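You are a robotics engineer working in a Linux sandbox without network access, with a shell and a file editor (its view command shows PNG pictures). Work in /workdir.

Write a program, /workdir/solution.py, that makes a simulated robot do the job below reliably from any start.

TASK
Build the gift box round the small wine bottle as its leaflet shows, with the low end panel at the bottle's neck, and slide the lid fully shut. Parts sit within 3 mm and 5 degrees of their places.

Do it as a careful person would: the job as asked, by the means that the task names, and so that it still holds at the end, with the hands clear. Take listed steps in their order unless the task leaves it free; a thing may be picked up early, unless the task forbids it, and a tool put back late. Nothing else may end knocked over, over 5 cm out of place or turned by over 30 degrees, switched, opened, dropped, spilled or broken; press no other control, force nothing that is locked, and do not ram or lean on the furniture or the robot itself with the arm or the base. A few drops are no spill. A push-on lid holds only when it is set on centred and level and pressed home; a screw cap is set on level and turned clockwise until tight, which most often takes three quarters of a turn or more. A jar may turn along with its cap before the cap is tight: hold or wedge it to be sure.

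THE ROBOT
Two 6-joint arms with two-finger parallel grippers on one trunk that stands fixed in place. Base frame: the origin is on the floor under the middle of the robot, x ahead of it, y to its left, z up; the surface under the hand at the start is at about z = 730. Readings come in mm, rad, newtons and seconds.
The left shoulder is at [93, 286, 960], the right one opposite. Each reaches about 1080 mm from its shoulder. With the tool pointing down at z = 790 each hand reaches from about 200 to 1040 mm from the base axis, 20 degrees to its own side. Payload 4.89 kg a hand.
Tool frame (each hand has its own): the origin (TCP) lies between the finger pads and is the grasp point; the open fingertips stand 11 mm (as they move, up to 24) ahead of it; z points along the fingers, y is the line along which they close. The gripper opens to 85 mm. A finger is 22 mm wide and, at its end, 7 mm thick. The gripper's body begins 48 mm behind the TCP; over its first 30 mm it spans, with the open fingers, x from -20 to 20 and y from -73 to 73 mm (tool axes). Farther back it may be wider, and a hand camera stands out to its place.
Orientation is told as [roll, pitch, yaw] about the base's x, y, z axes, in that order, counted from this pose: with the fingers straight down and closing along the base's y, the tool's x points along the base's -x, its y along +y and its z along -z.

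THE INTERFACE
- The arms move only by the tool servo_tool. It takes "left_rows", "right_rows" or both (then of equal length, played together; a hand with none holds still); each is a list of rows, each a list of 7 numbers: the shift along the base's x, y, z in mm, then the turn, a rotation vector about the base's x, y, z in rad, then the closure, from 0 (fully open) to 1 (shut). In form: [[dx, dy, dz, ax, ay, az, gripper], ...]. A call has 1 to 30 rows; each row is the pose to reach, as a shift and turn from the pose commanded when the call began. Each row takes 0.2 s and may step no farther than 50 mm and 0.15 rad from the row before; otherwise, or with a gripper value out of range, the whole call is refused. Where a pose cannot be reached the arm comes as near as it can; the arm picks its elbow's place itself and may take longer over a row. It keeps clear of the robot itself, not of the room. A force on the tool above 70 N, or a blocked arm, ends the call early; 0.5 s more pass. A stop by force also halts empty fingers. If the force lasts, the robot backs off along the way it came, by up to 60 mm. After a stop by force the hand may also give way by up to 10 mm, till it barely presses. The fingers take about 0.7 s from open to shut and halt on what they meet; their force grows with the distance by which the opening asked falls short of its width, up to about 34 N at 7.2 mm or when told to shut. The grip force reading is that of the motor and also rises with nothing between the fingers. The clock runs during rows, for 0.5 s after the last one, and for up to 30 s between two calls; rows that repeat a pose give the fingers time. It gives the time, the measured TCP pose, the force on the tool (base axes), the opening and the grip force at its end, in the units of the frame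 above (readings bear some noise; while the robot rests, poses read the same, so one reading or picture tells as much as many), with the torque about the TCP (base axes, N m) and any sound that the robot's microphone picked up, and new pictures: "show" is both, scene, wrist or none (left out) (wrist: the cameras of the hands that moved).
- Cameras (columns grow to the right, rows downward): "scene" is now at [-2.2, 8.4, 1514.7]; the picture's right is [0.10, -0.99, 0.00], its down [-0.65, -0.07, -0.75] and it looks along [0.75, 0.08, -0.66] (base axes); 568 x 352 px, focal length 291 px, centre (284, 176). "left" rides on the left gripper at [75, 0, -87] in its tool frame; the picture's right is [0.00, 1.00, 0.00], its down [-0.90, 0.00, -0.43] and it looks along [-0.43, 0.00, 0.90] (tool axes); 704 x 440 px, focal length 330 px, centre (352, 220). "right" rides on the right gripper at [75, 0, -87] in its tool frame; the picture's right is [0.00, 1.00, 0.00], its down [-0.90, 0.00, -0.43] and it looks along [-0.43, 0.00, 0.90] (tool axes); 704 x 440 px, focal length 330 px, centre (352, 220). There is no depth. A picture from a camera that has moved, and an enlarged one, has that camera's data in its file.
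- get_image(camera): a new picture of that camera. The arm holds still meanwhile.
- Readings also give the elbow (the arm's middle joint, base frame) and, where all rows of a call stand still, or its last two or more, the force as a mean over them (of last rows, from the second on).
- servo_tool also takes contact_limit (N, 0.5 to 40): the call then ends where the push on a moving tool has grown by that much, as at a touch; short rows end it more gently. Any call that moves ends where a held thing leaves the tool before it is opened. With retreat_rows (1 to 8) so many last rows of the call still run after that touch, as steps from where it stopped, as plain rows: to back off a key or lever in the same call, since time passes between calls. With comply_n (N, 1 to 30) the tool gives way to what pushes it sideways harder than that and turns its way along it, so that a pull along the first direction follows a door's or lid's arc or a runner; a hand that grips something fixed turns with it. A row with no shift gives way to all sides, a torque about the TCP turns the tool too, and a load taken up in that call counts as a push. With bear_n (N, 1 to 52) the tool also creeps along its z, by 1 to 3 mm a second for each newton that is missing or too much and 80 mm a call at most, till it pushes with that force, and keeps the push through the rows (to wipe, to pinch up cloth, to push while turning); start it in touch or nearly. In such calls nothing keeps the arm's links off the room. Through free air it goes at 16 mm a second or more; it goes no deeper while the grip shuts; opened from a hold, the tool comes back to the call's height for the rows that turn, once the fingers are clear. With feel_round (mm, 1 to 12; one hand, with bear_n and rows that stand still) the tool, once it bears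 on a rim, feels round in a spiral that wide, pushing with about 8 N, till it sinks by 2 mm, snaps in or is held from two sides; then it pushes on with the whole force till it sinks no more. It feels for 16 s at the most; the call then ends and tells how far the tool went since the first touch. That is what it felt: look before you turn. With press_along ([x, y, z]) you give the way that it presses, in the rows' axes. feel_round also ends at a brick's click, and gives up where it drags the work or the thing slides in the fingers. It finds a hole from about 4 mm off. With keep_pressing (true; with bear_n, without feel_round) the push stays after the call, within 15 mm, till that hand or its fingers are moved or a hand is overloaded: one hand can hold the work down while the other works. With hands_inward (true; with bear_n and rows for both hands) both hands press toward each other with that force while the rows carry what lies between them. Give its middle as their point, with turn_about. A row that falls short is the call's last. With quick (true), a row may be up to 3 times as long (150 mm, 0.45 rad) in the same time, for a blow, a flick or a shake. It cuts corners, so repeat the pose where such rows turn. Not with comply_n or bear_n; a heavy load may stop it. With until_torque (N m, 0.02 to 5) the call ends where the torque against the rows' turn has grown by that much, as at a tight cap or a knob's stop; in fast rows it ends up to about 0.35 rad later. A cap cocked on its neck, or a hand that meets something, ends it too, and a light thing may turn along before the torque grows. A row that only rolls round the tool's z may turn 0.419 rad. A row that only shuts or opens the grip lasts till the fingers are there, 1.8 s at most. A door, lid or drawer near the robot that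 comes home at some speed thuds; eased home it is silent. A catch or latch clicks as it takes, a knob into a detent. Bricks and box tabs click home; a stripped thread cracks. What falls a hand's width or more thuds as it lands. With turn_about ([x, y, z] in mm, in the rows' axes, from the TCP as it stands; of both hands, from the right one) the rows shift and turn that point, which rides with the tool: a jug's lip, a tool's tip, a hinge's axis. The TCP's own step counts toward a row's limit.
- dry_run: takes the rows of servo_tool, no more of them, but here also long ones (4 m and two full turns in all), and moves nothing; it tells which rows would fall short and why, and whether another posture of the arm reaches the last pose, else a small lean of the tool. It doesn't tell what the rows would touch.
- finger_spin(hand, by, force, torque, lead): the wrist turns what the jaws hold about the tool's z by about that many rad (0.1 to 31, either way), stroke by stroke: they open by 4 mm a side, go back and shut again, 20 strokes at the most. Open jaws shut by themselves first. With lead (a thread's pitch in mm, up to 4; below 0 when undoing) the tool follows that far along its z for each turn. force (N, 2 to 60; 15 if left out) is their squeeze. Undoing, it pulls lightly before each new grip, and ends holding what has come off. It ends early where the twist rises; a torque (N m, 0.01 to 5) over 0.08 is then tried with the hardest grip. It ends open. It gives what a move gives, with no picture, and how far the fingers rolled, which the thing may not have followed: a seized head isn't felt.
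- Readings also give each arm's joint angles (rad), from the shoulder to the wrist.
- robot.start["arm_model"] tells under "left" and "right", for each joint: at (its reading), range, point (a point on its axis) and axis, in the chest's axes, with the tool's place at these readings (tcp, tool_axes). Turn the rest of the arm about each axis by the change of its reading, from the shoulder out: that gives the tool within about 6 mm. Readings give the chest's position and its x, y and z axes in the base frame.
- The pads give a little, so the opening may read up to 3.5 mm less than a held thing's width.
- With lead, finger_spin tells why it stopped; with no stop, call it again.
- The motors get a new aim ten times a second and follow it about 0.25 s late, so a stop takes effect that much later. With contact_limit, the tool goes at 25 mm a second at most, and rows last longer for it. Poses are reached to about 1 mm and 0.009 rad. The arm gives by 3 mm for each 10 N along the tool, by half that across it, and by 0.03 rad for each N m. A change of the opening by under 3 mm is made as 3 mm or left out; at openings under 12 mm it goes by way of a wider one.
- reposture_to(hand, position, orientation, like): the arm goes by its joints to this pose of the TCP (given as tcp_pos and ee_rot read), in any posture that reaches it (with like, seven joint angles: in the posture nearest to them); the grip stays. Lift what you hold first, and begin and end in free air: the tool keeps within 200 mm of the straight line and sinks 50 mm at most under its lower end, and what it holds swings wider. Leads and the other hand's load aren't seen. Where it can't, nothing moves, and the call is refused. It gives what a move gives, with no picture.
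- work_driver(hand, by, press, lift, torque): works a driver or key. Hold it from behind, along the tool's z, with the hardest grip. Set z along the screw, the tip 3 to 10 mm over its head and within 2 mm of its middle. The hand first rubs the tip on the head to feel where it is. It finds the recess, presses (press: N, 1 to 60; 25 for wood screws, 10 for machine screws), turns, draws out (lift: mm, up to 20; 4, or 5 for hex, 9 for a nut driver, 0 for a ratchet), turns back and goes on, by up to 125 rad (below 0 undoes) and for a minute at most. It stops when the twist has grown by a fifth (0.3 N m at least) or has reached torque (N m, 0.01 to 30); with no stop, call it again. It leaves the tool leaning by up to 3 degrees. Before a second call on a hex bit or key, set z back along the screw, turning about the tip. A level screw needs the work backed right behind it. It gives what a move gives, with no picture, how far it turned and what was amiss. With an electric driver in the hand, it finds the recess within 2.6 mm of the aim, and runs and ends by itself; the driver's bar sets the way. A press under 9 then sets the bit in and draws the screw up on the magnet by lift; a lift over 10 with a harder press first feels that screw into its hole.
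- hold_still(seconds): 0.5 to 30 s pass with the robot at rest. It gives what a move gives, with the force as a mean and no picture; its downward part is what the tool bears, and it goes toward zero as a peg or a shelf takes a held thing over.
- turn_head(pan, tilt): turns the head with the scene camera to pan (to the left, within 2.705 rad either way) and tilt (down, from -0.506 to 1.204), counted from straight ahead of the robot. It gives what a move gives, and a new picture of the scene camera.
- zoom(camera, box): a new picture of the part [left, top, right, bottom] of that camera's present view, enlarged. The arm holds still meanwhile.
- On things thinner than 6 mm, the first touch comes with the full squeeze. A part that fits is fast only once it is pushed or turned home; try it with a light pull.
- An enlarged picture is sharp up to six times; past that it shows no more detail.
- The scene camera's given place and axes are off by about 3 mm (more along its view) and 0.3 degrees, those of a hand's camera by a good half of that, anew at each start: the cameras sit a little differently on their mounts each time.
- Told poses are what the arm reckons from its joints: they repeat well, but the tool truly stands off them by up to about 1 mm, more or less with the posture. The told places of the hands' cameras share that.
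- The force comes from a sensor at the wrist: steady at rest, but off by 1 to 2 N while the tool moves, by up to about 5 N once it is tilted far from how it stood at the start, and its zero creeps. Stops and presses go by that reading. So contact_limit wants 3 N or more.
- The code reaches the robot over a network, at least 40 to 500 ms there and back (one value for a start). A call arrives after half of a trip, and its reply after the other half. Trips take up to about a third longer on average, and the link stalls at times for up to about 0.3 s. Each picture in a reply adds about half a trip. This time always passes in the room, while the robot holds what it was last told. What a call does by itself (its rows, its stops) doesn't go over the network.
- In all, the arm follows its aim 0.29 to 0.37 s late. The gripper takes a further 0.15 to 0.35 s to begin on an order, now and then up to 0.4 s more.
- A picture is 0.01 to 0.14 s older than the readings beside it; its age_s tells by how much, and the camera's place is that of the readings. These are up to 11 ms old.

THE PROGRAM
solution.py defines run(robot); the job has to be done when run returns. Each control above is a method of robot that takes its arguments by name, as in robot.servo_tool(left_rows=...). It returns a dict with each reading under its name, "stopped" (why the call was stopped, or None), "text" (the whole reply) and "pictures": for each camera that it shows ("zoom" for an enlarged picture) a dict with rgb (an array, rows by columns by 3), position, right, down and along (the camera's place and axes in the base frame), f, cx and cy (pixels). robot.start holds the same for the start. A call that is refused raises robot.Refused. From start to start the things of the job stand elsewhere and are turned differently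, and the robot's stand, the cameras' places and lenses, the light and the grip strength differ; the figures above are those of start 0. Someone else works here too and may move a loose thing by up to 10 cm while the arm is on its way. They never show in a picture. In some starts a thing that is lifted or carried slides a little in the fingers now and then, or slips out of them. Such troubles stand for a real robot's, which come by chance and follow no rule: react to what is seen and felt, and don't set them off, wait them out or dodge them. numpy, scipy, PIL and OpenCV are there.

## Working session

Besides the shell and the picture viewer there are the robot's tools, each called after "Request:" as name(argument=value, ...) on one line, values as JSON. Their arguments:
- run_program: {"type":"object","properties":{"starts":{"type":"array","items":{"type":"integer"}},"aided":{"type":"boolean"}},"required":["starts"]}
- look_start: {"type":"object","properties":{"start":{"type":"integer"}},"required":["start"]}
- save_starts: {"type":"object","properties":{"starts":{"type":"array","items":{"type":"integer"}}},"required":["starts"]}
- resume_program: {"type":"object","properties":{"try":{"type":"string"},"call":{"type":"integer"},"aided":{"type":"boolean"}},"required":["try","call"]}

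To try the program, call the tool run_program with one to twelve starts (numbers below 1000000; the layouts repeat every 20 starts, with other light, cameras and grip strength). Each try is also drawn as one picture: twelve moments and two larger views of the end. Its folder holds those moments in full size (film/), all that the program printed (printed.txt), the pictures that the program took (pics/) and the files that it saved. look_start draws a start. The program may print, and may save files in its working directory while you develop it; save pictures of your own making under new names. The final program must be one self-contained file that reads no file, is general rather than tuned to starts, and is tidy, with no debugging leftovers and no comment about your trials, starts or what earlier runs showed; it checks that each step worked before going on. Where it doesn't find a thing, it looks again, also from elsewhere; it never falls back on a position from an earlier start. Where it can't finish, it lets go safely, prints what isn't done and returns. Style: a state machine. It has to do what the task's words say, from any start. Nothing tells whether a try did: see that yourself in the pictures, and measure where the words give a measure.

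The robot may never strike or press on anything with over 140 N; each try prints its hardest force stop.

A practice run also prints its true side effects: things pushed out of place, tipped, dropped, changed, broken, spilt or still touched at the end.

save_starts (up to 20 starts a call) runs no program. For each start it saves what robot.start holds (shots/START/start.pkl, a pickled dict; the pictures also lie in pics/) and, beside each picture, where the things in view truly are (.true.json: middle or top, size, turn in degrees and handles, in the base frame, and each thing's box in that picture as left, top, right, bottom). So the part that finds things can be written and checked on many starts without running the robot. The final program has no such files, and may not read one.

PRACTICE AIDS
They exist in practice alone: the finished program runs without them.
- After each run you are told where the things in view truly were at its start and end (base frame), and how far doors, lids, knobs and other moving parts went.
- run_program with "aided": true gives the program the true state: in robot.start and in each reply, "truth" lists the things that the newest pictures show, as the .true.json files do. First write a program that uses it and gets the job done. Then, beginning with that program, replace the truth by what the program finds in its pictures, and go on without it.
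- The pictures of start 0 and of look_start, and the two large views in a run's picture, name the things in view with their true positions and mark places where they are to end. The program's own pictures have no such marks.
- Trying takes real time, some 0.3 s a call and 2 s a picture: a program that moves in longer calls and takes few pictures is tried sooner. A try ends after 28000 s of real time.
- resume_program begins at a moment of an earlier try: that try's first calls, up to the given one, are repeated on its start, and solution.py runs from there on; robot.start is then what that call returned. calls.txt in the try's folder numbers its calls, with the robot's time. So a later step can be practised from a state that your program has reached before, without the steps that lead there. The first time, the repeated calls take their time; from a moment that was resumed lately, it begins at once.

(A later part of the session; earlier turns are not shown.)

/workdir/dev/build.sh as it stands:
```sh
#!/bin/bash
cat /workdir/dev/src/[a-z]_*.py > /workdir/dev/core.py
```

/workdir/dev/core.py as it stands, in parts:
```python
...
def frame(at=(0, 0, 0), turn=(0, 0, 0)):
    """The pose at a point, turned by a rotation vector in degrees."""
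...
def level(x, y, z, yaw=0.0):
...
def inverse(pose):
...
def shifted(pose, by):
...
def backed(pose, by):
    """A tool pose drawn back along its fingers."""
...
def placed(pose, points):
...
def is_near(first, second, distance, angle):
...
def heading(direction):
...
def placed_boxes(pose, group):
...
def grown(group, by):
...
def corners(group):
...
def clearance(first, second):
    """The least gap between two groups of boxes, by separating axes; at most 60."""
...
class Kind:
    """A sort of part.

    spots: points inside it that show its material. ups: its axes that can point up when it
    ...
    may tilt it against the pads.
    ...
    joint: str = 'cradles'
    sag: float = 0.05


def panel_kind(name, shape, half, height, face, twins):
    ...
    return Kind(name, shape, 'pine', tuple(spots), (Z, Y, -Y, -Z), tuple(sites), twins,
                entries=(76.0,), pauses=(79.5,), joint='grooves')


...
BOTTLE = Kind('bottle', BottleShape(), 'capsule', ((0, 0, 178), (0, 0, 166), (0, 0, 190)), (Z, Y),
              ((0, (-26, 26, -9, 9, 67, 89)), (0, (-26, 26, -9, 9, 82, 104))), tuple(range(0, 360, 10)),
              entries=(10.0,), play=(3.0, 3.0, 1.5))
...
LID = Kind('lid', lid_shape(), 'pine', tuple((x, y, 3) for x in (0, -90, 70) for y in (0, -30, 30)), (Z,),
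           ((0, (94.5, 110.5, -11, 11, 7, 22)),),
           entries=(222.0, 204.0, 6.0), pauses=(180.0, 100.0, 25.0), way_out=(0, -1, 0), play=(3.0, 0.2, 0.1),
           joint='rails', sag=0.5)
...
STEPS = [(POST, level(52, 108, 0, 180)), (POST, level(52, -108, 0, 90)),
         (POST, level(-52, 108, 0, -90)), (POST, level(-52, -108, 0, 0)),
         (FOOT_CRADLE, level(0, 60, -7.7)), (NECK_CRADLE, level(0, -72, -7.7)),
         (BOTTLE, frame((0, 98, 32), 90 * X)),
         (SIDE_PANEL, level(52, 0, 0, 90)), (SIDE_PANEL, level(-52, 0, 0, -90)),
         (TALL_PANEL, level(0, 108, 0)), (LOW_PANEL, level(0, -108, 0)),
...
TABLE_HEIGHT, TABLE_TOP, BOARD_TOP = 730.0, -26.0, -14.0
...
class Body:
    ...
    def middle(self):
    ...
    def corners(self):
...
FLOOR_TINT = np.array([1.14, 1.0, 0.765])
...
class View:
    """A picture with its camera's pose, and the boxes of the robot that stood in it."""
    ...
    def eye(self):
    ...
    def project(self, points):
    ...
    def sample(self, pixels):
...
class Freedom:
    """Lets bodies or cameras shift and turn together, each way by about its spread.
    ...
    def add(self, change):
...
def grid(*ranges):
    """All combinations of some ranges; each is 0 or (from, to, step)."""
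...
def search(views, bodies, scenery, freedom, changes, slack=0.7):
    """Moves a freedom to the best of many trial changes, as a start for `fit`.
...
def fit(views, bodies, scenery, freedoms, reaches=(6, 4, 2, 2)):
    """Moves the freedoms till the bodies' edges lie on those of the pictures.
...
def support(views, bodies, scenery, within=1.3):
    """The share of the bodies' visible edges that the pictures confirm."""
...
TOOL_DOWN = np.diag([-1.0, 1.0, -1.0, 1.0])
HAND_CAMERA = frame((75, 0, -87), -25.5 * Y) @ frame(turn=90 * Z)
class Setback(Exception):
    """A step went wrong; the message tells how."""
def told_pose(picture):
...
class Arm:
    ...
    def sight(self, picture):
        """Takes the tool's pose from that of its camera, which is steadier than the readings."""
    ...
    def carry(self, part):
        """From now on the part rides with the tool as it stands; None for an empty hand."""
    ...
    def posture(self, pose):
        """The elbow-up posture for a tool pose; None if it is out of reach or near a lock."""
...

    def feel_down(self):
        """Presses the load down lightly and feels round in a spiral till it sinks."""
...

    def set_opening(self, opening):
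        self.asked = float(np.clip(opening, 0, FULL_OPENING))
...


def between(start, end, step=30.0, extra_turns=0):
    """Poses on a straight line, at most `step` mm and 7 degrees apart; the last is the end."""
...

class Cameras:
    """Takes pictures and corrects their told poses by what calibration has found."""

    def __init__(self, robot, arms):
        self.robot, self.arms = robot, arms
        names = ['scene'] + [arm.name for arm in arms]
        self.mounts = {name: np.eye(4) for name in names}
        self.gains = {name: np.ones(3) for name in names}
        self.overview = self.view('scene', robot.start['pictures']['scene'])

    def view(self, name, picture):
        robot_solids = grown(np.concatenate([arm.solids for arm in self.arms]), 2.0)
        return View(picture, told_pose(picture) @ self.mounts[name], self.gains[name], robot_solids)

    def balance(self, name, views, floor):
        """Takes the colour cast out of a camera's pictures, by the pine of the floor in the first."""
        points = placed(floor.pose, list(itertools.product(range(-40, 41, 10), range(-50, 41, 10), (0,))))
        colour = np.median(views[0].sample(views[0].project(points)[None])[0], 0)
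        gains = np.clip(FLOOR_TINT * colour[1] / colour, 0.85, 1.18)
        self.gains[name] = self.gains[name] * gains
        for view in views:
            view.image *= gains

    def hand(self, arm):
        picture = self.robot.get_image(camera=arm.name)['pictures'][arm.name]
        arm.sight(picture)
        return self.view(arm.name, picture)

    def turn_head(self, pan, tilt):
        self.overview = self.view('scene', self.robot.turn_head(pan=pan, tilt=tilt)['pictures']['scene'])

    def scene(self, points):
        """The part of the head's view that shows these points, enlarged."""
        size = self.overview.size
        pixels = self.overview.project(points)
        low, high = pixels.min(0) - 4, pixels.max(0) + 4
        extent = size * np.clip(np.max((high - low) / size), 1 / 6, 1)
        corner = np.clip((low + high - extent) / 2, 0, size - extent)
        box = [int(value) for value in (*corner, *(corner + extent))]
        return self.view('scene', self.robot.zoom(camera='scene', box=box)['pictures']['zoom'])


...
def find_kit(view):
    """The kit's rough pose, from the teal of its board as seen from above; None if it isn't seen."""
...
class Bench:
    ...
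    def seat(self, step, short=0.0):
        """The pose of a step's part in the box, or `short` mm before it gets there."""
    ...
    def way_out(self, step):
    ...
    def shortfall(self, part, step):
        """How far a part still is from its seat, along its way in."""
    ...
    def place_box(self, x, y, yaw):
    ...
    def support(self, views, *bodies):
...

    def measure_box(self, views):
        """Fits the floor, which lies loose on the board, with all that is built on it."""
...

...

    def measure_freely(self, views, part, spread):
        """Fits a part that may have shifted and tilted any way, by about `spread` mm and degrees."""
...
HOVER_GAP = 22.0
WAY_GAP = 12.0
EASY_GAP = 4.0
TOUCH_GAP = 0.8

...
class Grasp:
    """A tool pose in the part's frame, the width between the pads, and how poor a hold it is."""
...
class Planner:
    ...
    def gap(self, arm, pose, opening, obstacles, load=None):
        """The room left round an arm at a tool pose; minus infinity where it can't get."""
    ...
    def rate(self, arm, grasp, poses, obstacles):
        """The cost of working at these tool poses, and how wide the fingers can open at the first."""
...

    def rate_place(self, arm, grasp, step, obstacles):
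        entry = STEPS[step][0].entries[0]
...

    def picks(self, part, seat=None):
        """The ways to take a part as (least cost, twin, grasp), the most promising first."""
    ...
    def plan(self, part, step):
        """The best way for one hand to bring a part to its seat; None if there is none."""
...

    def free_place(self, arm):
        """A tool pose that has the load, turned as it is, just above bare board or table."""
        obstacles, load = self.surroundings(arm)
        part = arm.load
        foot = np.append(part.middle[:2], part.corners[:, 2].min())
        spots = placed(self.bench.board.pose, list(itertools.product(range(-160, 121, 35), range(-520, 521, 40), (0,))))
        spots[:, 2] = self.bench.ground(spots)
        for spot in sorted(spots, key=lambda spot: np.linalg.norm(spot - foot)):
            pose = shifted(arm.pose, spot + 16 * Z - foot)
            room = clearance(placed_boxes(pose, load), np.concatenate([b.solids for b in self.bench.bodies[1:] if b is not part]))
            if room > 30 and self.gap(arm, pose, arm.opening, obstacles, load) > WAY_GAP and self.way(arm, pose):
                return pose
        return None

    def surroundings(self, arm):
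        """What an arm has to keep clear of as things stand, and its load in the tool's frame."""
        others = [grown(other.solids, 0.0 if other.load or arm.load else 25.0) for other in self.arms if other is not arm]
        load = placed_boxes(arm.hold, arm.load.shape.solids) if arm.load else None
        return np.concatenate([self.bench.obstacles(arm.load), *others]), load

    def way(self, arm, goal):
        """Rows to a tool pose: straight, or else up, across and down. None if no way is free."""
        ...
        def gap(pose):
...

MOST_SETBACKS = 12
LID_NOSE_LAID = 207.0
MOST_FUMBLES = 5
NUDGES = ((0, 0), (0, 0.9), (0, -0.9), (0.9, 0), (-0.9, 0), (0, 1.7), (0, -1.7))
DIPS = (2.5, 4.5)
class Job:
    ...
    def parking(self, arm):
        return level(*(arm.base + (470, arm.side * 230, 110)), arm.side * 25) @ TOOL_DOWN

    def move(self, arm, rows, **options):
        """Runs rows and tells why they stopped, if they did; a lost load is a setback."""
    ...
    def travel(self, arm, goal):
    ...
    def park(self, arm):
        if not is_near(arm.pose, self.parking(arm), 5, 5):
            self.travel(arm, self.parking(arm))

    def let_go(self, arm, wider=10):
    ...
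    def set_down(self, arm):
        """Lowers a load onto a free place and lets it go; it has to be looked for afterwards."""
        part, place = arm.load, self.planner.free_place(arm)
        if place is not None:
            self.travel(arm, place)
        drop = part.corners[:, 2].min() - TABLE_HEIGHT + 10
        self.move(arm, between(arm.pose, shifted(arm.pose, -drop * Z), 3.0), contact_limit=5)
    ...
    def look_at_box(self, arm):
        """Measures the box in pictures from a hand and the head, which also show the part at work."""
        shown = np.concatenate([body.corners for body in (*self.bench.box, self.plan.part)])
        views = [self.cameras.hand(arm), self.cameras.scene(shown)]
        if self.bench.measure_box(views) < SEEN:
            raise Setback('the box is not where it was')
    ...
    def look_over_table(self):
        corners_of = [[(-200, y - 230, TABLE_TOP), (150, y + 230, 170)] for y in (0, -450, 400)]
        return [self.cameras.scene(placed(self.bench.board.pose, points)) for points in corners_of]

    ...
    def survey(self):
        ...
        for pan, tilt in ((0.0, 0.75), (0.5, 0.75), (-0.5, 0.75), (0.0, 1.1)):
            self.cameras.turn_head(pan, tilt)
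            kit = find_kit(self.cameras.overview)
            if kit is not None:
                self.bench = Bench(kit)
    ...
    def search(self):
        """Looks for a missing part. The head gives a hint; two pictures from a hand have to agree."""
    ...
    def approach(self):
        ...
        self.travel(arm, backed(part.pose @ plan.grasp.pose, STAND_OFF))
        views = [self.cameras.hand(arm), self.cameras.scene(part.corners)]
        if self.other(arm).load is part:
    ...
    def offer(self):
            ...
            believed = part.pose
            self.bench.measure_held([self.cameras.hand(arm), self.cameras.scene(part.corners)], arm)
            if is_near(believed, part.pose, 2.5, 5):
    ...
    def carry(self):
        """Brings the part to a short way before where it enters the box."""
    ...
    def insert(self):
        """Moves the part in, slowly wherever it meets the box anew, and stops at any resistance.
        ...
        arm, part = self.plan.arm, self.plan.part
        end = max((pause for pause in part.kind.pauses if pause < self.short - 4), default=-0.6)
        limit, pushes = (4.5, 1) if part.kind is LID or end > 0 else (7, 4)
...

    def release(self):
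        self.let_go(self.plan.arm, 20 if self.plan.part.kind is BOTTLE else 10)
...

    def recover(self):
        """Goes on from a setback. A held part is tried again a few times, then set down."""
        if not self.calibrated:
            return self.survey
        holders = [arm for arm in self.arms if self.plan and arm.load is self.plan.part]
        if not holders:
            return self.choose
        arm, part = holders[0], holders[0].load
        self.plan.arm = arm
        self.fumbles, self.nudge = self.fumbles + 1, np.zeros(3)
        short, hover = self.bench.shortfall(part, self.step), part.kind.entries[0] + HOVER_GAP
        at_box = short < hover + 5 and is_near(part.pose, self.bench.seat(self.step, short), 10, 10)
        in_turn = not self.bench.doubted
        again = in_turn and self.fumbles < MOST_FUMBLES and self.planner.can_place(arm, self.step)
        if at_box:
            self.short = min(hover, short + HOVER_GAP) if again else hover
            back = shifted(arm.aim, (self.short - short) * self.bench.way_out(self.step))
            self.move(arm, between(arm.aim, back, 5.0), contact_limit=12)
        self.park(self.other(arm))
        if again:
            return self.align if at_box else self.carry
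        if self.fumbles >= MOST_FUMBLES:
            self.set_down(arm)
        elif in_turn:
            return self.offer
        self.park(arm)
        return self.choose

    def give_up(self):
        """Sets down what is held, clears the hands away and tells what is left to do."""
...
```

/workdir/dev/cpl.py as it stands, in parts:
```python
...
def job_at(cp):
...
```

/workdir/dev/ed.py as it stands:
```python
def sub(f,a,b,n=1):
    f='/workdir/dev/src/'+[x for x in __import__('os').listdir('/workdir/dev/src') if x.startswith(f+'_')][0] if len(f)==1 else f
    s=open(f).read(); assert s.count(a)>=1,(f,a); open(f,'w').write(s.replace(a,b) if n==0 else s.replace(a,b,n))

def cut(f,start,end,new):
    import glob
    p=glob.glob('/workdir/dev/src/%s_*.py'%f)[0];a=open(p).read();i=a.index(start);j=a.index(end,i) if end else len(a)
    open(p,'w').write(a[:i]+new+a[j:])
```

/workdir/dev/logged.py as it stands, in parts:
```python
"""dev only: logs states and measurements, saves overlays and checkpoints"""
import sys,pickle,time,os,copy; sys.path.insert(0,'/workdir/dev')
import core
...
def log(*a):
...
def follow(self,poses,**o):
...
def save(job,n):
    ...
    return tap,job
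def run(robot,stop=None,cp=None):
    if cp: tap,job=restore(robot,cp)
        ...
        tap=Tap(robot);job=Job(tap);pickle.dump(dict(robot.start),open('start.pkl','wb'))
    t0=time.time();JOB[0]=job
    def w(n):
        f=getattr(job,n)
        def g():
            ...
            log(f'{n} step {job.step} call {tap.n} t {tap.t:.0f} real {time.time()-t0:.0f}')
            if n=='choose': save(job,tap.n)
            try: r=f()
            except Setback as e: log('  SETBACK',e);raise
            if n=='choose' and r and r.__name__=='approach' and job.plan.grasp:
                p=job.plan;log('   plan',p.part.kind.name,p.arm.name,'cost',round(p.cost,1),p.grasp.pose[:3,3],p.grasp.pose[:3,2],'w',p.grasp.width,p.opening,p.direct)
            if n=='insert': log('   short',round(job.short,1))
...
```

```bash
cd /workdir/dev; cat > /tmp/e.py <<'E'
import sys; sys.path.insert(0,'/workdir/dev')
from ed import *
# cameras
cut('d',"    def feel_down(self):","    def set_opening","")
cut('d',"class Cameras:",None,'''class Cameras:
    """Takes pictures and corrects their told poses by what calibration has found."""

    def __init__(self, robot, arms):
        self.robot, self.arms = robot, arms
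        names = ['scene'] + [arm.name for arm in arms]
        self.mounts = {name: np.eye(4) for name in names}
        self.gains = {name: np.ones(3) for name in names}
        self.whole = {name: self.view(name, robot.start['pictures'][name]) for name in names}

    def view(self, name, picture):
        robot_solids = grown(np.concatenate([arm.solids for arm in self.arms]), 2.0)
        return View(picture, told_pose(picture) @ self.mounts[name], self.gains[name], robot_solids)

    def balance(self, name, views, floor):
        """Takes the colour cast out of a camera's pictures, by the pine of the floor in the first."""
        points = placed(floor.pose, list(itertools.product(range(-40, 41, 10), range(-50, 41, 10), (0,))))
        colour = np.median(views[0].sample(views[0].project(points)[None])[0], 0)
        gains = np.clip(FLOOR_TINT * colour[1] / colour, 0.85, 1.18)
        self.gains[name] = self.gains[name] * gains
        for view in views:
            view.image *= gains

    def hand(self, arm):
        picture = self.robot.get_image(camera=arm.name)['pictures'][arm.name]
        arm.sight(picture)
        return self.view(arm.name, picture)

    def turn_head(self, pan, tilt):
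        self.whole['scene'] = self.view('scene', self.robot.turn_head(pan=pan, tilt=tilt)['pictures']['scene'])
        return self.whole['scene']

    def zoom(self, name, points):
        """The part of a camera's view that shows these points, enlarged."""
        size, pixels = self.whole[name].size, self.whole[name].project(points)
        low, high = pixels.min(0) - 4, pixels.max(0) + 4
        extent = size * np.clip(np.max((high - low) / size), 1 / 6, 1)
        corner = np.clip((low + high - extent) / 2, 0, size - extent)
        box = [int(value) for value in (*corner, *(corner + extent))]
        return self.view(name, self.robot.zoom(camera=name, box=box)['pictures']['zoom'])

    def all_round(self, arm, points):
        """Pictures of some points from the hand that is near them, the head and the other hand."""
        views = [self.hand(arm), self.zoom('scene', points)]
        for other in self.arms:
            if other is not arm and not other.load:
                self.whole[other.name].pose = other.pose @ HAND_CAMERA
                views.append(self.zoom(other.name, points))
        return views


''')
sub('g',"""            self.cameras.turn_head(pan, tilt)
            kit = find_kit(self.cameras.overview)
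""","""            kit = find_kit(self.cameras.turn_head(pan, tilt))
""")
sub('g',"self.cameras.scene(placed(self.bench.board.pose, points))","self.cameras.zoom('scene', placed(self.bench.board.pose, points))")
sub('g',"""        views = [self.cameras.hand(arm), self.cameras.scene(shown)]
""","""        views = self.cameras.all_round(arm, shown)
""")
sub('g','''"""Measures the box in pictures from a hand and the head, which also show the part at work."""''','''"""Measures the box in pictures from three sides, which also show the part at work."""''')
sub('g',"views = [self.cameras.hand(arm), self.cameras.scene(part.corners)]","views = [self.cameras.hand(arm), self.cameras.zoom('scene', part.corners)]")
sub('g',"self.bench.measure_held([self.cameras.hand(arm), self.cameras.scene(part.corners)], arm)","self.bench.measure_held(self.cameras.all_round(arm, part.corners), arm)")
sub('g',"""        return level(*(arm.base + (470, arm.side * 230, 110)), arm.side * 25) @ TOOL_DOWN
""",'''        """Where an idle hand waits: out of the way, with its camera turned to the box."""
        return level(*(arm.base + (470, arm.side * 230, 110)), -arm.side * 65) @ frame(turn=-30 * Y) @ TOOL_DOWN
''')
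sub('g',"""        if not is_near(arm.pose, self.parking(arm), 5, 5):
            self.travel(arm, self.parking(arm))
""",'''        """Moves a hand aside; one with a load waits low over the table."""
        goal = self.planner.free_place(arm) if arm.load else self.parking(arm)
        if goal is not None and not is_near(arm.pose, goal, 5, 5):
            self.travel(arm, goal)
''')
sub('g',"""        part, place = arm.load, self.planner.free_place(arm)
        if place is not None:
            self.travel(arm, place)
""","""        part = arm.load
        self.park(arm)
""")
# bench
cut('e',"    def measure_box(self, views):","    def measure_freely",'''    def box_fitting(self, views):
        """The bodies by which the box is fitted, and the freedoms: its own and those of the farther cameras."""
        cameras = [Freedom([view], (1.0, 1.0, 1.0, 0.03, 0.03, 0.05)) for view in views[1:]]
        features = [body for body in self.box if body.shape is not BOTTLE.shape]
        return features, [Freedom(self.box, (4, 4, 0.5, 0.1, 0.1, 2), self.floor.pose), *cameras]

    def measure_box(self, views):
        """Fits the floor, which lies loose on the board, with all that is built on it."""
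        self.place_box(*self.floor.pose[:2, 3], heading(self.floor.pose[:3, 0]))
        features, freedoms = self.box_fitting(views)
        for reach, step in ((24, 2), (4, 0.5)):
            span, turn = (-reach, reach, step), (-reach / 4, reach / 4, step / 2)
            search(views, features, self.bodies, freedoms[0], grid(span, span, 0, 0, 0, turn), step / 2)
        fit(views, features, self.bodies, freedoms, (6, 4, 3, 2))
        return self.support(views, *features)

    def measure_held(self, views, arm):
        """Fits a held part, which can slide and turn between the pads; gives its support.

        The last fit takes in the box, so that the cameras' errors drop out between the two.
        """
        part, expected, pads = arm.load, arm.load.pose, arm.pose @ frame(10 * Z)
        spread, finds = (8, 0.7, 8, part.kind.sag, 12, 0.7), []
        for pivot in (0, 20, -20, 40, -40):
            part.pose = expected
            slip = Freedom([part], spread, pads)
            slip.add((0, 0, 0, 0, pivot, 0))
            for reach in (14, 5, 2):
                span = (-reach, reach, reach / 8)
                search(views, [part], self.bodies, slip, grid(span, 0, span, 0, span, 0), reach / 10)
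            fit(views, [part], self.bodies, [slip], (4, 3, 2, 2))
            finds.append((self.support(views, part) - abs(pivot) / 400, part.pose))
            if finds[0][0] > 0.8:
                break
        part.pose = max(finds, key=lambda find: find[0])[1]
        if is_near(expected, part.pose, 2.2, 1.5):
            part.pose, spread = expected, (0.35, 0.5, 0.35, part.kind.sag, 0.3, 0.4)
        features, freedoms = self.box_fitting(views)
        fit(views, [part, *features], self.bodies, [Freedom([part], spread, pads), *freedoms], (4, 3, 2, 2))
        arm.carry(part)
        return self.support(views, part)

''')
sub('b',"sag: float = 0.05","sag: float = 0.25")
# planner
sub('f',"WAY_GAP = 12.0\n","WAY_GAP = 12.0\nLOAD_SLIP = 12.0\n")
cut('f',"    def rate_place(","    def picks(",'''    def rate_place(self, arm, grasp, step, obstacles, last=0.0):
        entry = STEPS[step][0].entries[0]
        tools = [self.bench.seat(step, short) @ grasp.pose for short in (last, entry / 2, entry + HOVER_GAP)]
        return self.rate(arm, grasp, [tools[0], backed(tools[0], 25), *tools[1:]], obstacles)

    def nearest_to_seat(self, arm, step):
        """How near to its seat an arm can bring its load as it now lies in the fingers.

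        None if that is not well inside the box.
        """
        held = Grasp(inverse(arm.hold), arm.opening, 0.0)
        obstacles = grown(self.bench.obstacles(arm.load), -1.0)
        shorts = np.arange(0, STEPS[step][0].entries[0] / 3, 4)
        return next((last for last in shorts if self.rate_place(arm, held, step, obstacles, last)[0] < np.inf), None)

''')
cut('f',"    def free_place(","    def way(",'''    def free_place(self, arm):
        """A tool pose that has the load, turned as it is, just above the bare table beside the board."""
        obstacles, load = self.surroundings(arm)
        foot = np.append(arm.load.middle[:2], arm.load.corners[:, 2].min())
        things = np.concatenate([body.solids for body in self.bench.bodies if body is not arm.load])
        for x, y in itertools.product((-60, 0, -120, 60), (540, 580, 500)):
            pose = shifted(arm.pose, placed(self.bench.board.pose, (x, arm.side * y, TABLE_TOP + 30)) - foot)
            if clearance(placed_boxes(pose, load), things) > 5 and self.gap(arm, pose, arm.opening, obstacles, load) > WAY_GAP:
                return pose
        return None

    def surroundings(self, arm):
        """What an arm has to keep clear of as things stand, and the room its load needs, in the tool's frame."""
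        others = [grown(other.solids, 0.0 if other.load or arm.load else 25.0) for other in self.arms if other is not arm]
        load = grown(placed_boxes(arm.hold, arm.load.shape.solids), LOAD_SLIP) if arm.load else None
        return np.concatenate([self.bench.obstacles(arm.load), *others]), load

''')
# job
sub('g',"MOST_SETBACKS = 12","MOST_SETBACKS = 20")
sub('g',"MOST_FUMBLES = 5\n","")
sub('g',"NUDGES = ((0, 0), (0, 0.9), (0, -0.9), (0.9, 0), (-0.9, 0), (0, 1.7), (0, -1.7))","NUDGES = 0.9 * np.array([(0, 0), (0, 1), (0, -1), (1, 0), (-1, 0), (0, 2), (0, -2), (1, 1), (-1, -1), (1, -1), (-1, 1)])")
cut('g',"""        end = max((pause for pause""","    def release(","""        last = self.planner.nearest_to_seat(arm, self.step)
        if last is None:
            raise Setback('the %s lies too far askew in the fingers' % part.kind.name)
        pause = max((pause for pause in part.kind.pauses if pause < self.short - 4), default=0)
        end = max(pause, last) - 0.6
        limit, pushes = (4.5, 1) if part.kind is LID or pause else (7, 4)
        self.short = max(self.short, end + 0.6)
        for _ in range(pushes):
            shorts = [self.short]
            while shorts[-1] > end:
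                ahead = min(abs(shorts[-1] - entry) for entry in (*part.kind.entries, 0))
                shorts.append(max(end, shorts[-1] - np.clip(ahead / 2, 0.8, 5)))
            rows = [shifted(arm.aim, (short - self.short) * self.bench.way_out(self.step)) for short in shorts[1:]]
            stopped = self.move(arm, rows, contact_limit=limit)
            self.short = self.bench.shortfall(part, self.step)
            if not stopped or self.short < last + 1.2 or self.short > shorts[0] - 0.6:
                break
        if self.short < last + 3:
            return self.release
        if stopped:
            raise Setback('the %s sticks %.0f mm before its seat' % (part.kind.name, self.short))
        return self.align

""")
sub('b',"pauses=(79.5,)","pauses=(80.0,)")
cut('g',"    def recover(self):","    def give_up(",'''    def recover(self):
        """Goes on from a setback. A held part is tried again, each time a little aside, and at last set down."""
        if not self.calibrated:
            return self.survey
        holders = [arm for arm in self.arms if self.plan and arm.load is self.plan.part]
        if not holders:
            return self.choose
        arm, part = holders[0], holders[0].load
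        self.plan.arm = arm
        self.fumbles += 1
        short, hover = self.bench.shortfall(part, self.step), part.kind.entries[0] + HOVER_GAP
        at_box = short < hover + 5 and is_near(part.pose, self.bench.seat(self.step, short), 10, 10)
        hopeful = self.fumbles < len(NUDGES) and self.planner.nearest_to_seat(arm, self.step) is not None
        again = hopeful and not self.bench.doubted
        if at_box:
            self.short = min(hover, short + HOVER_GAP) if again else hover
            back = shifted(arm.aim, (self.short - short) * self.bench.way_out(self.step))
            self.move(arm, between(arm.aim, back, 5.0), contact_limit=12)
        self.park(self.other(arm))
        if again:
            self.nudge = self.bench.seat(self.step)[:3, :2] @ NUDGES[self.fumbles if part.kind.joint == 'socket' else 0]
            return self.align if at_box else self.carry
        if not hopeful:
            self.set_down(arm)
        self.park(arm)
        return self.choose

''')
E
python /tmp/e.py; bash build.sh; grep -n "overview\|cameras.scene\|can_place\|MOST_FUMBLES" core.py logged.py cpl.py; cat cpl.py
```

```text
core.py:1570:        overview = self.look_over_table()
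core.py:1571:        cameras.balance('scene', overview, bench.floor)
core.py:1572:        bench.measure_kit(overview, 24.0)
core.py:1583:        cameras.mounts['scene'] = bench.measure_head(overview)
logged.py:76:    b,c=job.bench,job.cameras;o=copy.copy(c.overview);o.image=None
logged.py:78:        mounts=c.mounts,gains=c.gains,overview=o,arms=[(a.bias,a.asked,a.aim) for a in job.arms]),open(f'cp{n}.pkl','wb'))
logged.py:86:    c.mounts,c.gains,c.overview=d['mounts'],d['gains'],d['overview']
from replay import *
import logged,time
class R:
    Refused=Exception
    def __init__(s,run): s.start=pickle.load(open(run+'/start.pkl','rb'))
def job_at(cp):
    cwd=os.getcwd();os.chdir('/tmp')
    tap,job=logged.restore(R(os.path.dirname(cp)),cp);os.chdir(cwd)
    for a in job.arms: a.believe(job.parking(a))
    return job
```

```bash
cd /workdir/dev; cat > /tmp/e.py <<'E'
import sys; sys.path.insert(0,'/workdir/dev')
from ed import *
L='/workdir/dev/logged.py'
sub(L,"copy.copy(c.overview)","copy.copy(c.whole['scene'])")
sub(L,"c.mounts,c.gains,c.overview=","c.mounts,c.gains,c.whole['scene']=")
sub(L,"""            if n=='choose': save(job,tap.n)
""","""            if n=='choose': save(job,tap.n)
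            if n in('choose','insert','find_grooves','finish') and tap.truth:
                log('   T',*[f"{t['name'].split()[-1]}{t['centre']}y{t['yaw']}t{t['tilt']}" for t in tap.truth if 'wine bottle' in t['name'] or 'floor' in t['name']])
            if n=='carry' and drops and drops(job): force_drop(job,tap)
""")
sub(L,"def run(robot,stop=None,cp=None):","""RNG=[None]
def force_drop(job,tap,far=None):
    arm=job.plan.arm;rng=RNG[0]
    goal=job.bench.seat(job.step,job.plan.part.kind.entries[0]+HOVER_GAP)@inverse(arm.hold)
    rows=job.planner.way(arm,goal) or [];far=far if far is not None else rng.choice([0,30,60,90,130,180,400])
    fine=[r for a,b in zip([arm.pose]+rows,rows) for r in between(a,b,15.)]
    way=[r for r in fine[:int(far/15)]]
    if way: arm.follow(way)
    log('   FORCED DROP',job.plan.part.kind.name,far,job.plan.part.middle)
    arm.set_opening(arm.opening+12);arm.asked=0.0
    job.move(arm,[arm.aim]*5)
    raise Setback('forced drop did not fall')
def run(robot,stop=None,cp=None,drops=None,seed=0):""")
sub(L,"    t0=time.time();JOB[0]=job\n","    t0=time.time();JOB[0]=job;RNG[0]=np.random.default_rng(seed+int(np.sum(tap.start['pictures']['scene']['rgb'])))\n")
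sub(L,"""            if n=='carry' and drops and drops(job): force_drop(job,tap)
            try: r=f()""","""            try:
                if n=='carry' and drops and drops(job): force_drop(job,tap)
                r=f()""")
E
python /tmp/e.py; cat > t13.py <<'E'
from cpl import *
j=job_at(sorted(glob.glob('/workdir/runs/028_start47/cp*.pkl'))[3])
for a in j.arms:
    p=a.posture(j.parking(a));print(a.name,p.spare_reach,p.spin,j.parking(a)@HAND_CAMERA)
    v=j.cameras.whole[a.name];v.pose=j.parking(a)@HAND_CAMERA
    print([v.project(np.array([[x,y,z]],float))[0].round() for x in (620,950) for y in (-200,240) for z in (750,930)])
E
python t13.py; python - <<'E'
import pickle
s=pickle.load(open('/workdir/runs/028_start47/start.pkl','rb'));print({k:v for k,v in s.items() if 'tcp' in k or 'rot' in k})
E
```

```text
left 268.22854507436955 -122.00661089021774 [[   0.9    0.2    0.3  484.1]
 [   0.4   -0.5   -0.7  748.4]
 [  -0.     0.8   -0.6 1107.8]
 [   0.     0.     0.     1. ]]
[array([256., 297.]), array([245., 363.]), array([304., 219.]), array([294., 311.]), array([358., 313.]), array([359., 373.]), array([443., 254.]), array([458., 335.])]
right 268.2222946841563 122.00944514586428 [[  -0.9    0.2    0.3  484.1]
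 [   0.4    0.5    0.7 -748.2]
 [  -0.     0.8   -0.6 1107.8]
 [   0.     0.     0.     1. ]]
[array([406., 229.]), array([416., 318.]), array([450., 301.]), array([461., 366.]), array([270., 261.]), array([258., 340.]), array([350., 316.]), array([350., 375.])]
{'left_tcp_pos': [661.2, 410.2, 1062.1], 'left_ee_rot': [0.0, 0.0, 0.0], 'right_tcp_pos': [613.7, -198.7, 1037.2], 'right_ee_rot': [0.0, 0.0, 0.0]}
```

```bash
cd /workdir/dev; python - <<'E'
from ed import *
sub('g',"(470, arm.side * 230, 110)), -arm.side * 65) @ frame(turn=-30 * Y)","(490, arm.side * 90, 190)), -arm.side * 65) @ frame(turn=-32 * Y)")
E
bash build.sh; python t13.py; cat > ../solution.py <<'E'
import sys; sys.path.insert(0,'/workdir/dev')
import logged
def run(robot):
    logged.run(robot,lambda job,n:sum(job.setbacks)>8)
E
```

```text
left 266.33212723559325 -109.20791451865645 [[   0.9    0.2    0.4  503.5]
 [   0.4   -0.5   -0.8  609.5]
 [  -0.     0.8   -0.5 1184. ]
 [   0.     0.     0.     1. ]]
[array([264., 240.]), array([254., 305.]), array([322., 125.]), array([315., 214.]), array([372., 262.]), array([374., 321.]), array([473., 178.]), array([493., 258.])]
right 266.3251226462362 109.21162921203758 [[  -0.9    0.2    0.4  503.5]
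 [   0.4    0.5    0.8 -609.3]
 [  -0.     0.8   -0.5 1184. ]
 [   0.     0.     0.     1. ]]
[array([389., 141.]), array([397., 227.]), array([442., 246.]), array([452., 309.]), array([243., 189.]), array([226., 266.]), array([337., 267.]), array([336., 324.])]
```

Request:
run_program(starts=[54,51,47,24], aided=true)

```text
start 54: the program ran to its end; ended at 729 s after 333 calls; force stops 0; side effects: none; picture: runs/029_start54/film.png
truly, at the start (base frame, mm): grooved walnut corner post middle [655.0, -295.0, 790.0], turned 0.0 degrees; grooved walnut corner post middle [655.0, -345.0, 790.0], turned -90.0 degrees; grooved walnut corner post middle [655.0, -395.0, 790.0], turned -90.0 degrees; grooved walnut corner post middle [655.0, -445.0, 790.0], turned -180.0 degrees; railed side panel middle [786.0, 220.0, 785.0], turned -90.0 degrees; railed side panel middle [841.0, 220.0, 785.0], turned -90.0 degrees; tall end panel middle [725.0, 156.0, 785.0], turned -90.0 degrees; low end panel middle [725.0, 284.0, 779.0], turned -90.0 degrees; bottle neck cradle middle [670.0, 156.0, 766.0], turned -90.0 degrees; bottle foot cradle middle [597.0, 222.0, 744.0], turned 84.0 degrees; small wine bottle middle [880.0, -420.0, 840.0], turned -5.0 degrees; small sliding lid middle [765.0, -366.0, 769.0], turned -90.0 degrees; teal kit board middle [770.0, -80.0, 748.0], turned -90.0 degrees; mortised gift box floor middle [785.0, -80.0, 749.0], turned -90.0 degrees
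truly, at the end (base frame, mm): grooved walnut corner post middle [837.0, -187.0, 790.0], turned 90.0 degrees; grooved walnut corner post middle [836.0, 28.0, 790.0], turned -180.0 degrees; grooved walnut corner post middle [732.0, 28.0, 790.0], turned -90.0 degrees; grooved walnut corner post middle [733.0, -188.0, 790.0], turned 0.0 degrees; railed side panel middle [737.0, -80.0, 794.0], turned -90.0 degrees; railed side panel middle [831.0, -79.0, 794.0], turned 90.0 degrees; tall end panel middle [784.0, 28.0, 794.0], turned 0.0 degrees; low end panel middle [725.0, 284.0, 779.0], turned -90.0 degrees; bottle neck cradle middle [784.0, -152.0, 767.0], turned 0.0 degrees; bottle foot cradle middle [784.0, -20.0, 762.0], turned 0.0 degrees; small wine bottle middle [784.0, -77.0, 788.0], turned 0.0 degrees; small sliding lid middle [765.0, -366.0, 769.0], turned -90.0 degrees; mortised gift box floor middle [785.0, -80.0, 749.0], turned -90.0 degrees; teal kit board middle [770.0, -80.0, 748.0], turned -90.0 degrees; gift box leaflet middle [1039.0, 145.0, 863.0], turned -90.0 degrees; ice pail leaflet middle [1039.0, -305.0, 863.0], turned -90.0 degrees
Setback: the bottle does not line up with the box
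Setback: the bottle does not sit in its place
Setback: no grasp suits the bottle
Setback: no grasp suits the bottle
Setback: no grasp suits the bottle
Setback: no grasp suits the bottle
Setback: no grasp suits the bottle
Setback: no grasp suits the bottle
Setback: no grasp suits the bottle
setbacks [0, 0, 0, 0, 0, 0, 8, 0, 0, 0, 1, 0, 0] real 928

start 51: the program ran to its end; ended at 705 s after 365 calls; force stops 0; side effects: none; picture: runs/029_start51/film.png
truly, at the start (base frame, mm): grooved walnut corner post middle [555.0, -145.0, 790.0], turned 0.0 degrees; grooved walnut corner post middle [555.0, -195.0, 790.0], turned -90.0 degrees; grooved walnut corner post middle [555.0, -245.0, 790.0], turned -90.0 degrees; grooved walnut corner post middle [555.0, -295.0, 790.0], turned -180.0 degrees; railed side panel middle [686.0, 370.0, 785.0], turned -90.0 degrees; railed side panel middle [741.0, 370.0, 785.0], turned -90.0 degrees; tall end panel middle [625.0, 306.0, 785.0], turned -90.0 degrees; low end panel middle [625.0, 434.0, 779.0], turned -90.0 degrees; bottle neck cradle middle [570.0, 306.0, 766.0], turned -90.0 degrees; bottle foot cradle middle [570.0, 545.0, 734.0], turned 165.0 degrees; small wine bottle middle [770.0, -367.0, 840.0], turned -90.0 degrees; small sliding lid middle [665.0, -216.0, 769.0], turned -90.0 degrees; ice pail leaflet middle [939.0, -155.0, 863.0], turned -90.0 degrees; teal kit board middle [670.0, 70.0, 748.0], turned -90.0 degrees; mortised gift box floor middle [685.0, 70.0, 749.0], turned -90.0 degrees; gift box leaflet middle [938.0, 315.0, 863.0], turned -90.0 degrees
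truly, at the end (base frame, mm): grooved walnut corner post middle [737.0, 179.0, 790.0], turned 180.0 degrees; grooved walnut corner post middle [633.0, 178.0, 790.0], turned -90.0 degrees; grooved walnut corner post middle [633.0, -38.0, 790.0], turned 0.0 degrees; grooved walnut corner post middle [737.0, -38.0, 790.0], turned 90.0 degrees; railed side panel middle [638.0, 70.0, 794.0], turned -90.0 degrees; railed side panel middle [732.0, 71.0, 794.0], turned 90.0 degrees; tall end panel middle [685.0, 179.0, 794.0], turned 0.0 degrees; low end panel middle [685.0, -38.0, 788.0], turned -180.0 degrees; bottle neck cradle middle [685.0, -1.0, 767.0], turned 180.0 degrees; bottle foot cradle middle [685.0, 131.0, 762.0], turned 0.0 degrees; small wine bottle middle [685.0, 72.0, 788.0], turned 0.0 degrees; small sliding lid middle [685.0, 65.0, 831.0], turned -90.0 degrees
Setback: the corner post sticks 6 mm before its seat
Setback: the corner post sticks 6 mm before its seat
The gift box is built and its lid is shut.
setbacks [0, 1, 0, 1, 0, 0, 0, 0, 0, 0, 0, 0, 0] real 876

start 47: the program ran to its end; ended at 251 s after 119 calls; force stops 0; side effects: gift foot is still touched; picture: runs/029_start47/film.png
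truly, at the start (base frame, mm): grooved walnut corner post middle [755.0, -145.0, 790.0], turned 0.0 degrees; grooved walnut corner post middle [755.0, -195.0, 790.0], turned -90.0 degrees; grooved walnut corner post middle [755.0, -245.0, 790.0], turned -90.0 degrees; grooved walnut corner post middle [755.0, -295.0, 790.0], turned -180.0 degrees; railed side panel middle [886.0, 370.0, 785.0], turned -90.0 degrees; railed side panel middle [941.0, 370.0, 785.0], turned -90.0 degrees; tall end panel middle [825.0, 306.0, 785.0], turned -90.0 degrees; low end panel middle [825.0, 434.0, 779.0], turned -90.0 degrees; bottle neck cradle middle [770.0, 306.0, 766.0], turned -90.0 degrees; small wine bottle middle [993.0, -322.0, 840.0], turned -164.0 degrees; small sliding lid middle [865.0, -216.0, 769.0], turned -90.0 degrees
truly, at the end (base frame, mm): grooved walnut corner post middle [833.0, 178.0, 790.0], turned -90.0 degrees; grooved walnut corner post middle [937.0, 178.0, 790.0], turned -180.0 degrees; grooved walnut corner post middle [833.0, -38.0, 790.0], turned 0.0 degrees; grooved walnut corner post middle [937.0, -38.0, 790.0], turned 90.0 degrees; railed side panel middle [886.0, 370.0, 785.0], turned -90.0 degrees; railed side panel middle [941.0, 370.0, 785.0], turned -90.0 degrees; tall end panel middle [825.0, 306.0, 785.0], turned -90.0 degrees; low end panel middle [825.0, 434.0, 779.0], turned -90.0 degrees; bottle neck cradle middle [770.0, 306.0, 766.0], turned -90.0 degrees; bottle foot cradle middle [996.0, 333.0, 805.0], turned -104.0 degrees; small wine bottle middle [993.0, -322.0, 840.0], turned -164.0 degrees; small sliding lid middle [865.0, -216.0, 769.0], turned -90.0 degrees; gift box leaflet middle [1139.0, 295.0, 863.0], turned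 -90.0 degrees; teal kit board middle [870.0, 70.0, 748.0], turned -90.0 degrees; mortised gift box floor middle [885.0, 70.0, 749.0], turned -90.0 degrees; green kit board middle [1002.0, 70.0, 446.0], turned -90.0 degrees
Setback: no way is free for the left arm
Setback: no way is free for the left arm
Setback: no way is free for the left arm
Setback: no way is free for the left arm
Setback: no way is free for the left arm
Setback: no way is free for the left arm
Setback: no way is free for the left arm
Setback: no way is free for the left arm
Setback: no way is free for the left arm
setbacks [0, 0, 0, 0, 9, 0, 0, 0, 0, 0, 0, 0, 0] real 249

start 24: the program ran to its end; ended at 1966 s after 561 calls; force stops 0; side effects: none; picture: runs/029_start24/film.png
truly, at the start (base frame, mm): grooved walnut corner post middle [655.0, -195.0, 790.0], turned 0.0 degrees; grooved walnut corner post middle [655.0, -245.0, 790.0], turned -90.0 degrees; grooved walnut corner post middle [655.0, -295.0, 790.0], turned -90.0 degrees; grooved walnut corner post middle [655.0, -345.0, 790.0], turned -180.0 degrees; railed side panel middle [786.0, 320.0, 785.0], turned -90.0 degrees; railed side panel middle [841.0, 320.0, 785.0], turned -90.0 degrees; tall end panel middle [725.0, 256.0, 785.0], turned -90.0 degrees; low end panel middle [725.0, 384.0, 779.0], turned -90.0 degrees; bottle neck cradle middle [670.0, 256.0, 766.0], turned -90.0 degrees; bottle foot cradle middle [629.0, 113.0, 756.0], turned -58.0 degrees; small wine bottle middle [860.0, -361.0, 840.0], turned 89.0 degrees; small sliding lid middle [765.0, -266.0, 769.0], turned -90.0 degrees; teal kit board middle [770.0, 20.0, 748.0], turned -90.0 degrees; mortised gift box floor middle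 [785.0, 20.0, 749.0], turned -90.0 degrees
truly, at the end (base frame, mm): grooved walnut corner post middle [837.0, 128.0, 790.0], turned -180.0 degrees; grooved walnut corner post middle [733.0, 128.0, 790.0], turned -91.0 degrees; grooved walnut corner post middle [711.0, -207.0, 767.0], turned -106.0 degrees; grooved walnut corner post middle [837.0, -88.0, 790.0], turned 90.0 degrees; railed side panel middle [786.0, 320.0, 785.0], turned -90.0 degrees; railed side panel middle [841.0, 320.0, 785.0], turned -90.0 degrees; tall end panel middle [725.0, 256.0, 785.0], turned -90.0 degrees; low end panel middle [725.0, 384.0, 779.0], turned -90.0 degrees; bottle neck cradle middle [670.0, 256.0, 766.0], turned -90.0 degrees; bottle foot cradle middle [629.0, 113.0, 756.0], turned -58.0 degrees; small wine bottle middle [860.0, -361.0, 840.0], turned 89.0 degrees; small sliding lid middle [765.0, -266.0, 769.0], turned -90.0 degrees; gift box leaflet middle [1039.0, 245.0, 863.0], turned -90.0 degrees; teal kit board middle [770.0, 20.0, 748.0], turned -90.0 degrees; mortised gift box floor middle [785.0, 20.0, 749.0], turned -90.0 degrees
Setback: the corner post has slipped out of the fingers
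Setback: the corner post is not to be found
Setback: the corner post is not to be found
Setback: the corner post is not to be found
Setback: the corner post is not to be found
Setback: the corner post is not to be found
Setback: the corner post is not to be found
Setback: the corner post is not to be found
Setback: no grasp suits the corner post
setbacks [0, 0, 0, 9, 0, 0, 0, 0, 0, 0, 0, 0, 0] real 2150
```

```bash
cd /workdir/dev; python brief.py 029_start54 029_start51 | cut -c1-150 | grep -v "locate 2" | head -50; for s in 54 51; do grep -E "^[a-z]|   T " ../runs/029_start$s/log.txt | grep -A1 "^choose step \([7-9]\|1[0-2]\)\|^insert step 6" | grep -v "^--" | paste - - | awk '{print $1,$3,$7,$11,$12,$13,$14,$15,$16}' | uniq -f3 | head -14; done
```

```text
== 029_start54
  choose 5 147  plan bottle right cost 7.2 [ 0. 6. 84.] [ 0. -0.7 -0.7] w 52.0 72.0 True
  align 6 155  34 held d [ 1.1 -2.3 5.4] [-1.4 -0.8 1.1] sup [0.88, 0.43, 0.58] 0.59
  align 6 155  35 held d [-0. 0.2 6. ] [-4.5 0.1 0. ] sup [0.88, 0.71, 0.5] 0.6
  align 6 155  36 held d [ 1.2 -0.1 -5.1] [ 3.8 -0.7 0.7] sup [1.0, 0.5, 0.64] 0.67
  align 6 155  37 held d [-0.5 0.4 -3.8] [ 2.7 0. -0.2] sup [0.71, 0.56, 0.57] 0.59
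  align 6 155  SETBACK the bottle does not line up with the box
  inspect 6 179  39 seated d [-0.8 1.7 1.1] [ 0.3 -0. 0.1] sup [0.4, 0.98, 0.67] 0.7
  inspect 7 213  45 old 6 d [0. 1.4 0.3] [-0.7 -0. -0.5] 0.75
  inspect 8 245  51 old 6 d [-0.2 1.8 -0.2] [-0.9 -0. -0.3] 0.73
  inspect 9 277  57 old 6 d [-0. 2.7 0.5] [-0.1 0. -0.1] 0.74
  review 10 280
  review 10 280  58 seated d [ 0.2 2.2 -1. ] [-1.2 -0. -0.3] sup [0.87, 0.71] 0.81
  review 10 280  SETBACK the bottle does not sit in its place
  choose 10 285  SETBACK no grasp suits the bottle
  choose 6 293  SETBACK no grasp suits the bottle
  choose 6 301  SETBACK no grasp suits the bottle
  choose 6 309  SETBACK no grasp suits the bottle
  choose 6 317  SETBACK no grasp suits the bottle
  choose 6 325  SETBACK no grasp suits the bottle
  choose 6 333  SETBACK no grasp suits the bottle
  end choose 6 333
== 029_start51
  insert 1 68  SETBACK the corner post sticks 6 mm before its seat
  insert 3 113  SETBACK the corner post sticks 6 mm before its seat
  choose 3 128  plan foot cradle left cost 4.0 [ 0. 14.2 19. ] [ 0. -1. 0.] w 70.0 85.0 False
  approach 5 160  34 loose d [ 0.9 -1.6 -0.2] [-0.1 -0. 0.6] sup [0.86, 0.35] 0.61
  choose 5 177  plan bottle right cost 7.7 [ 0. 6.7 83.2] [ 0. -0.8 -0.6] w 52.0 72.0 True
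  end finish 12 364
insert 6 330 bottle[783.0, -77.0, 821.0]y-1.0t89 floor[785.0, -80.0, 749.0]y-90.0t0
choose 7 398 bottle[784.0, -78.0, 788.0]y0.0t90 floor[785.0, -80.0, 749.0]y-90.0t0
choose 8 444 bottle[784.0, -77.0, 788.0]y0.0t90 floor[785.0, -80.0, 749.0]y-90.0t0
insert 6 398 bottle[685.0, 71.0, 819.0]y2.0t89 floor[685.0, 70.0, 749.0]y-90.0t0
choose 7 470 bottle[685.0, 71.0, 788.0]y0.0t90 floor[685.0, 70.0, 749.0]y-90.0t0
choose 9 578 bottle[685.0, 72.0, 788.0]y0.0t90 floor[685.0, 70.0, 749.0]y-90.0t0
```

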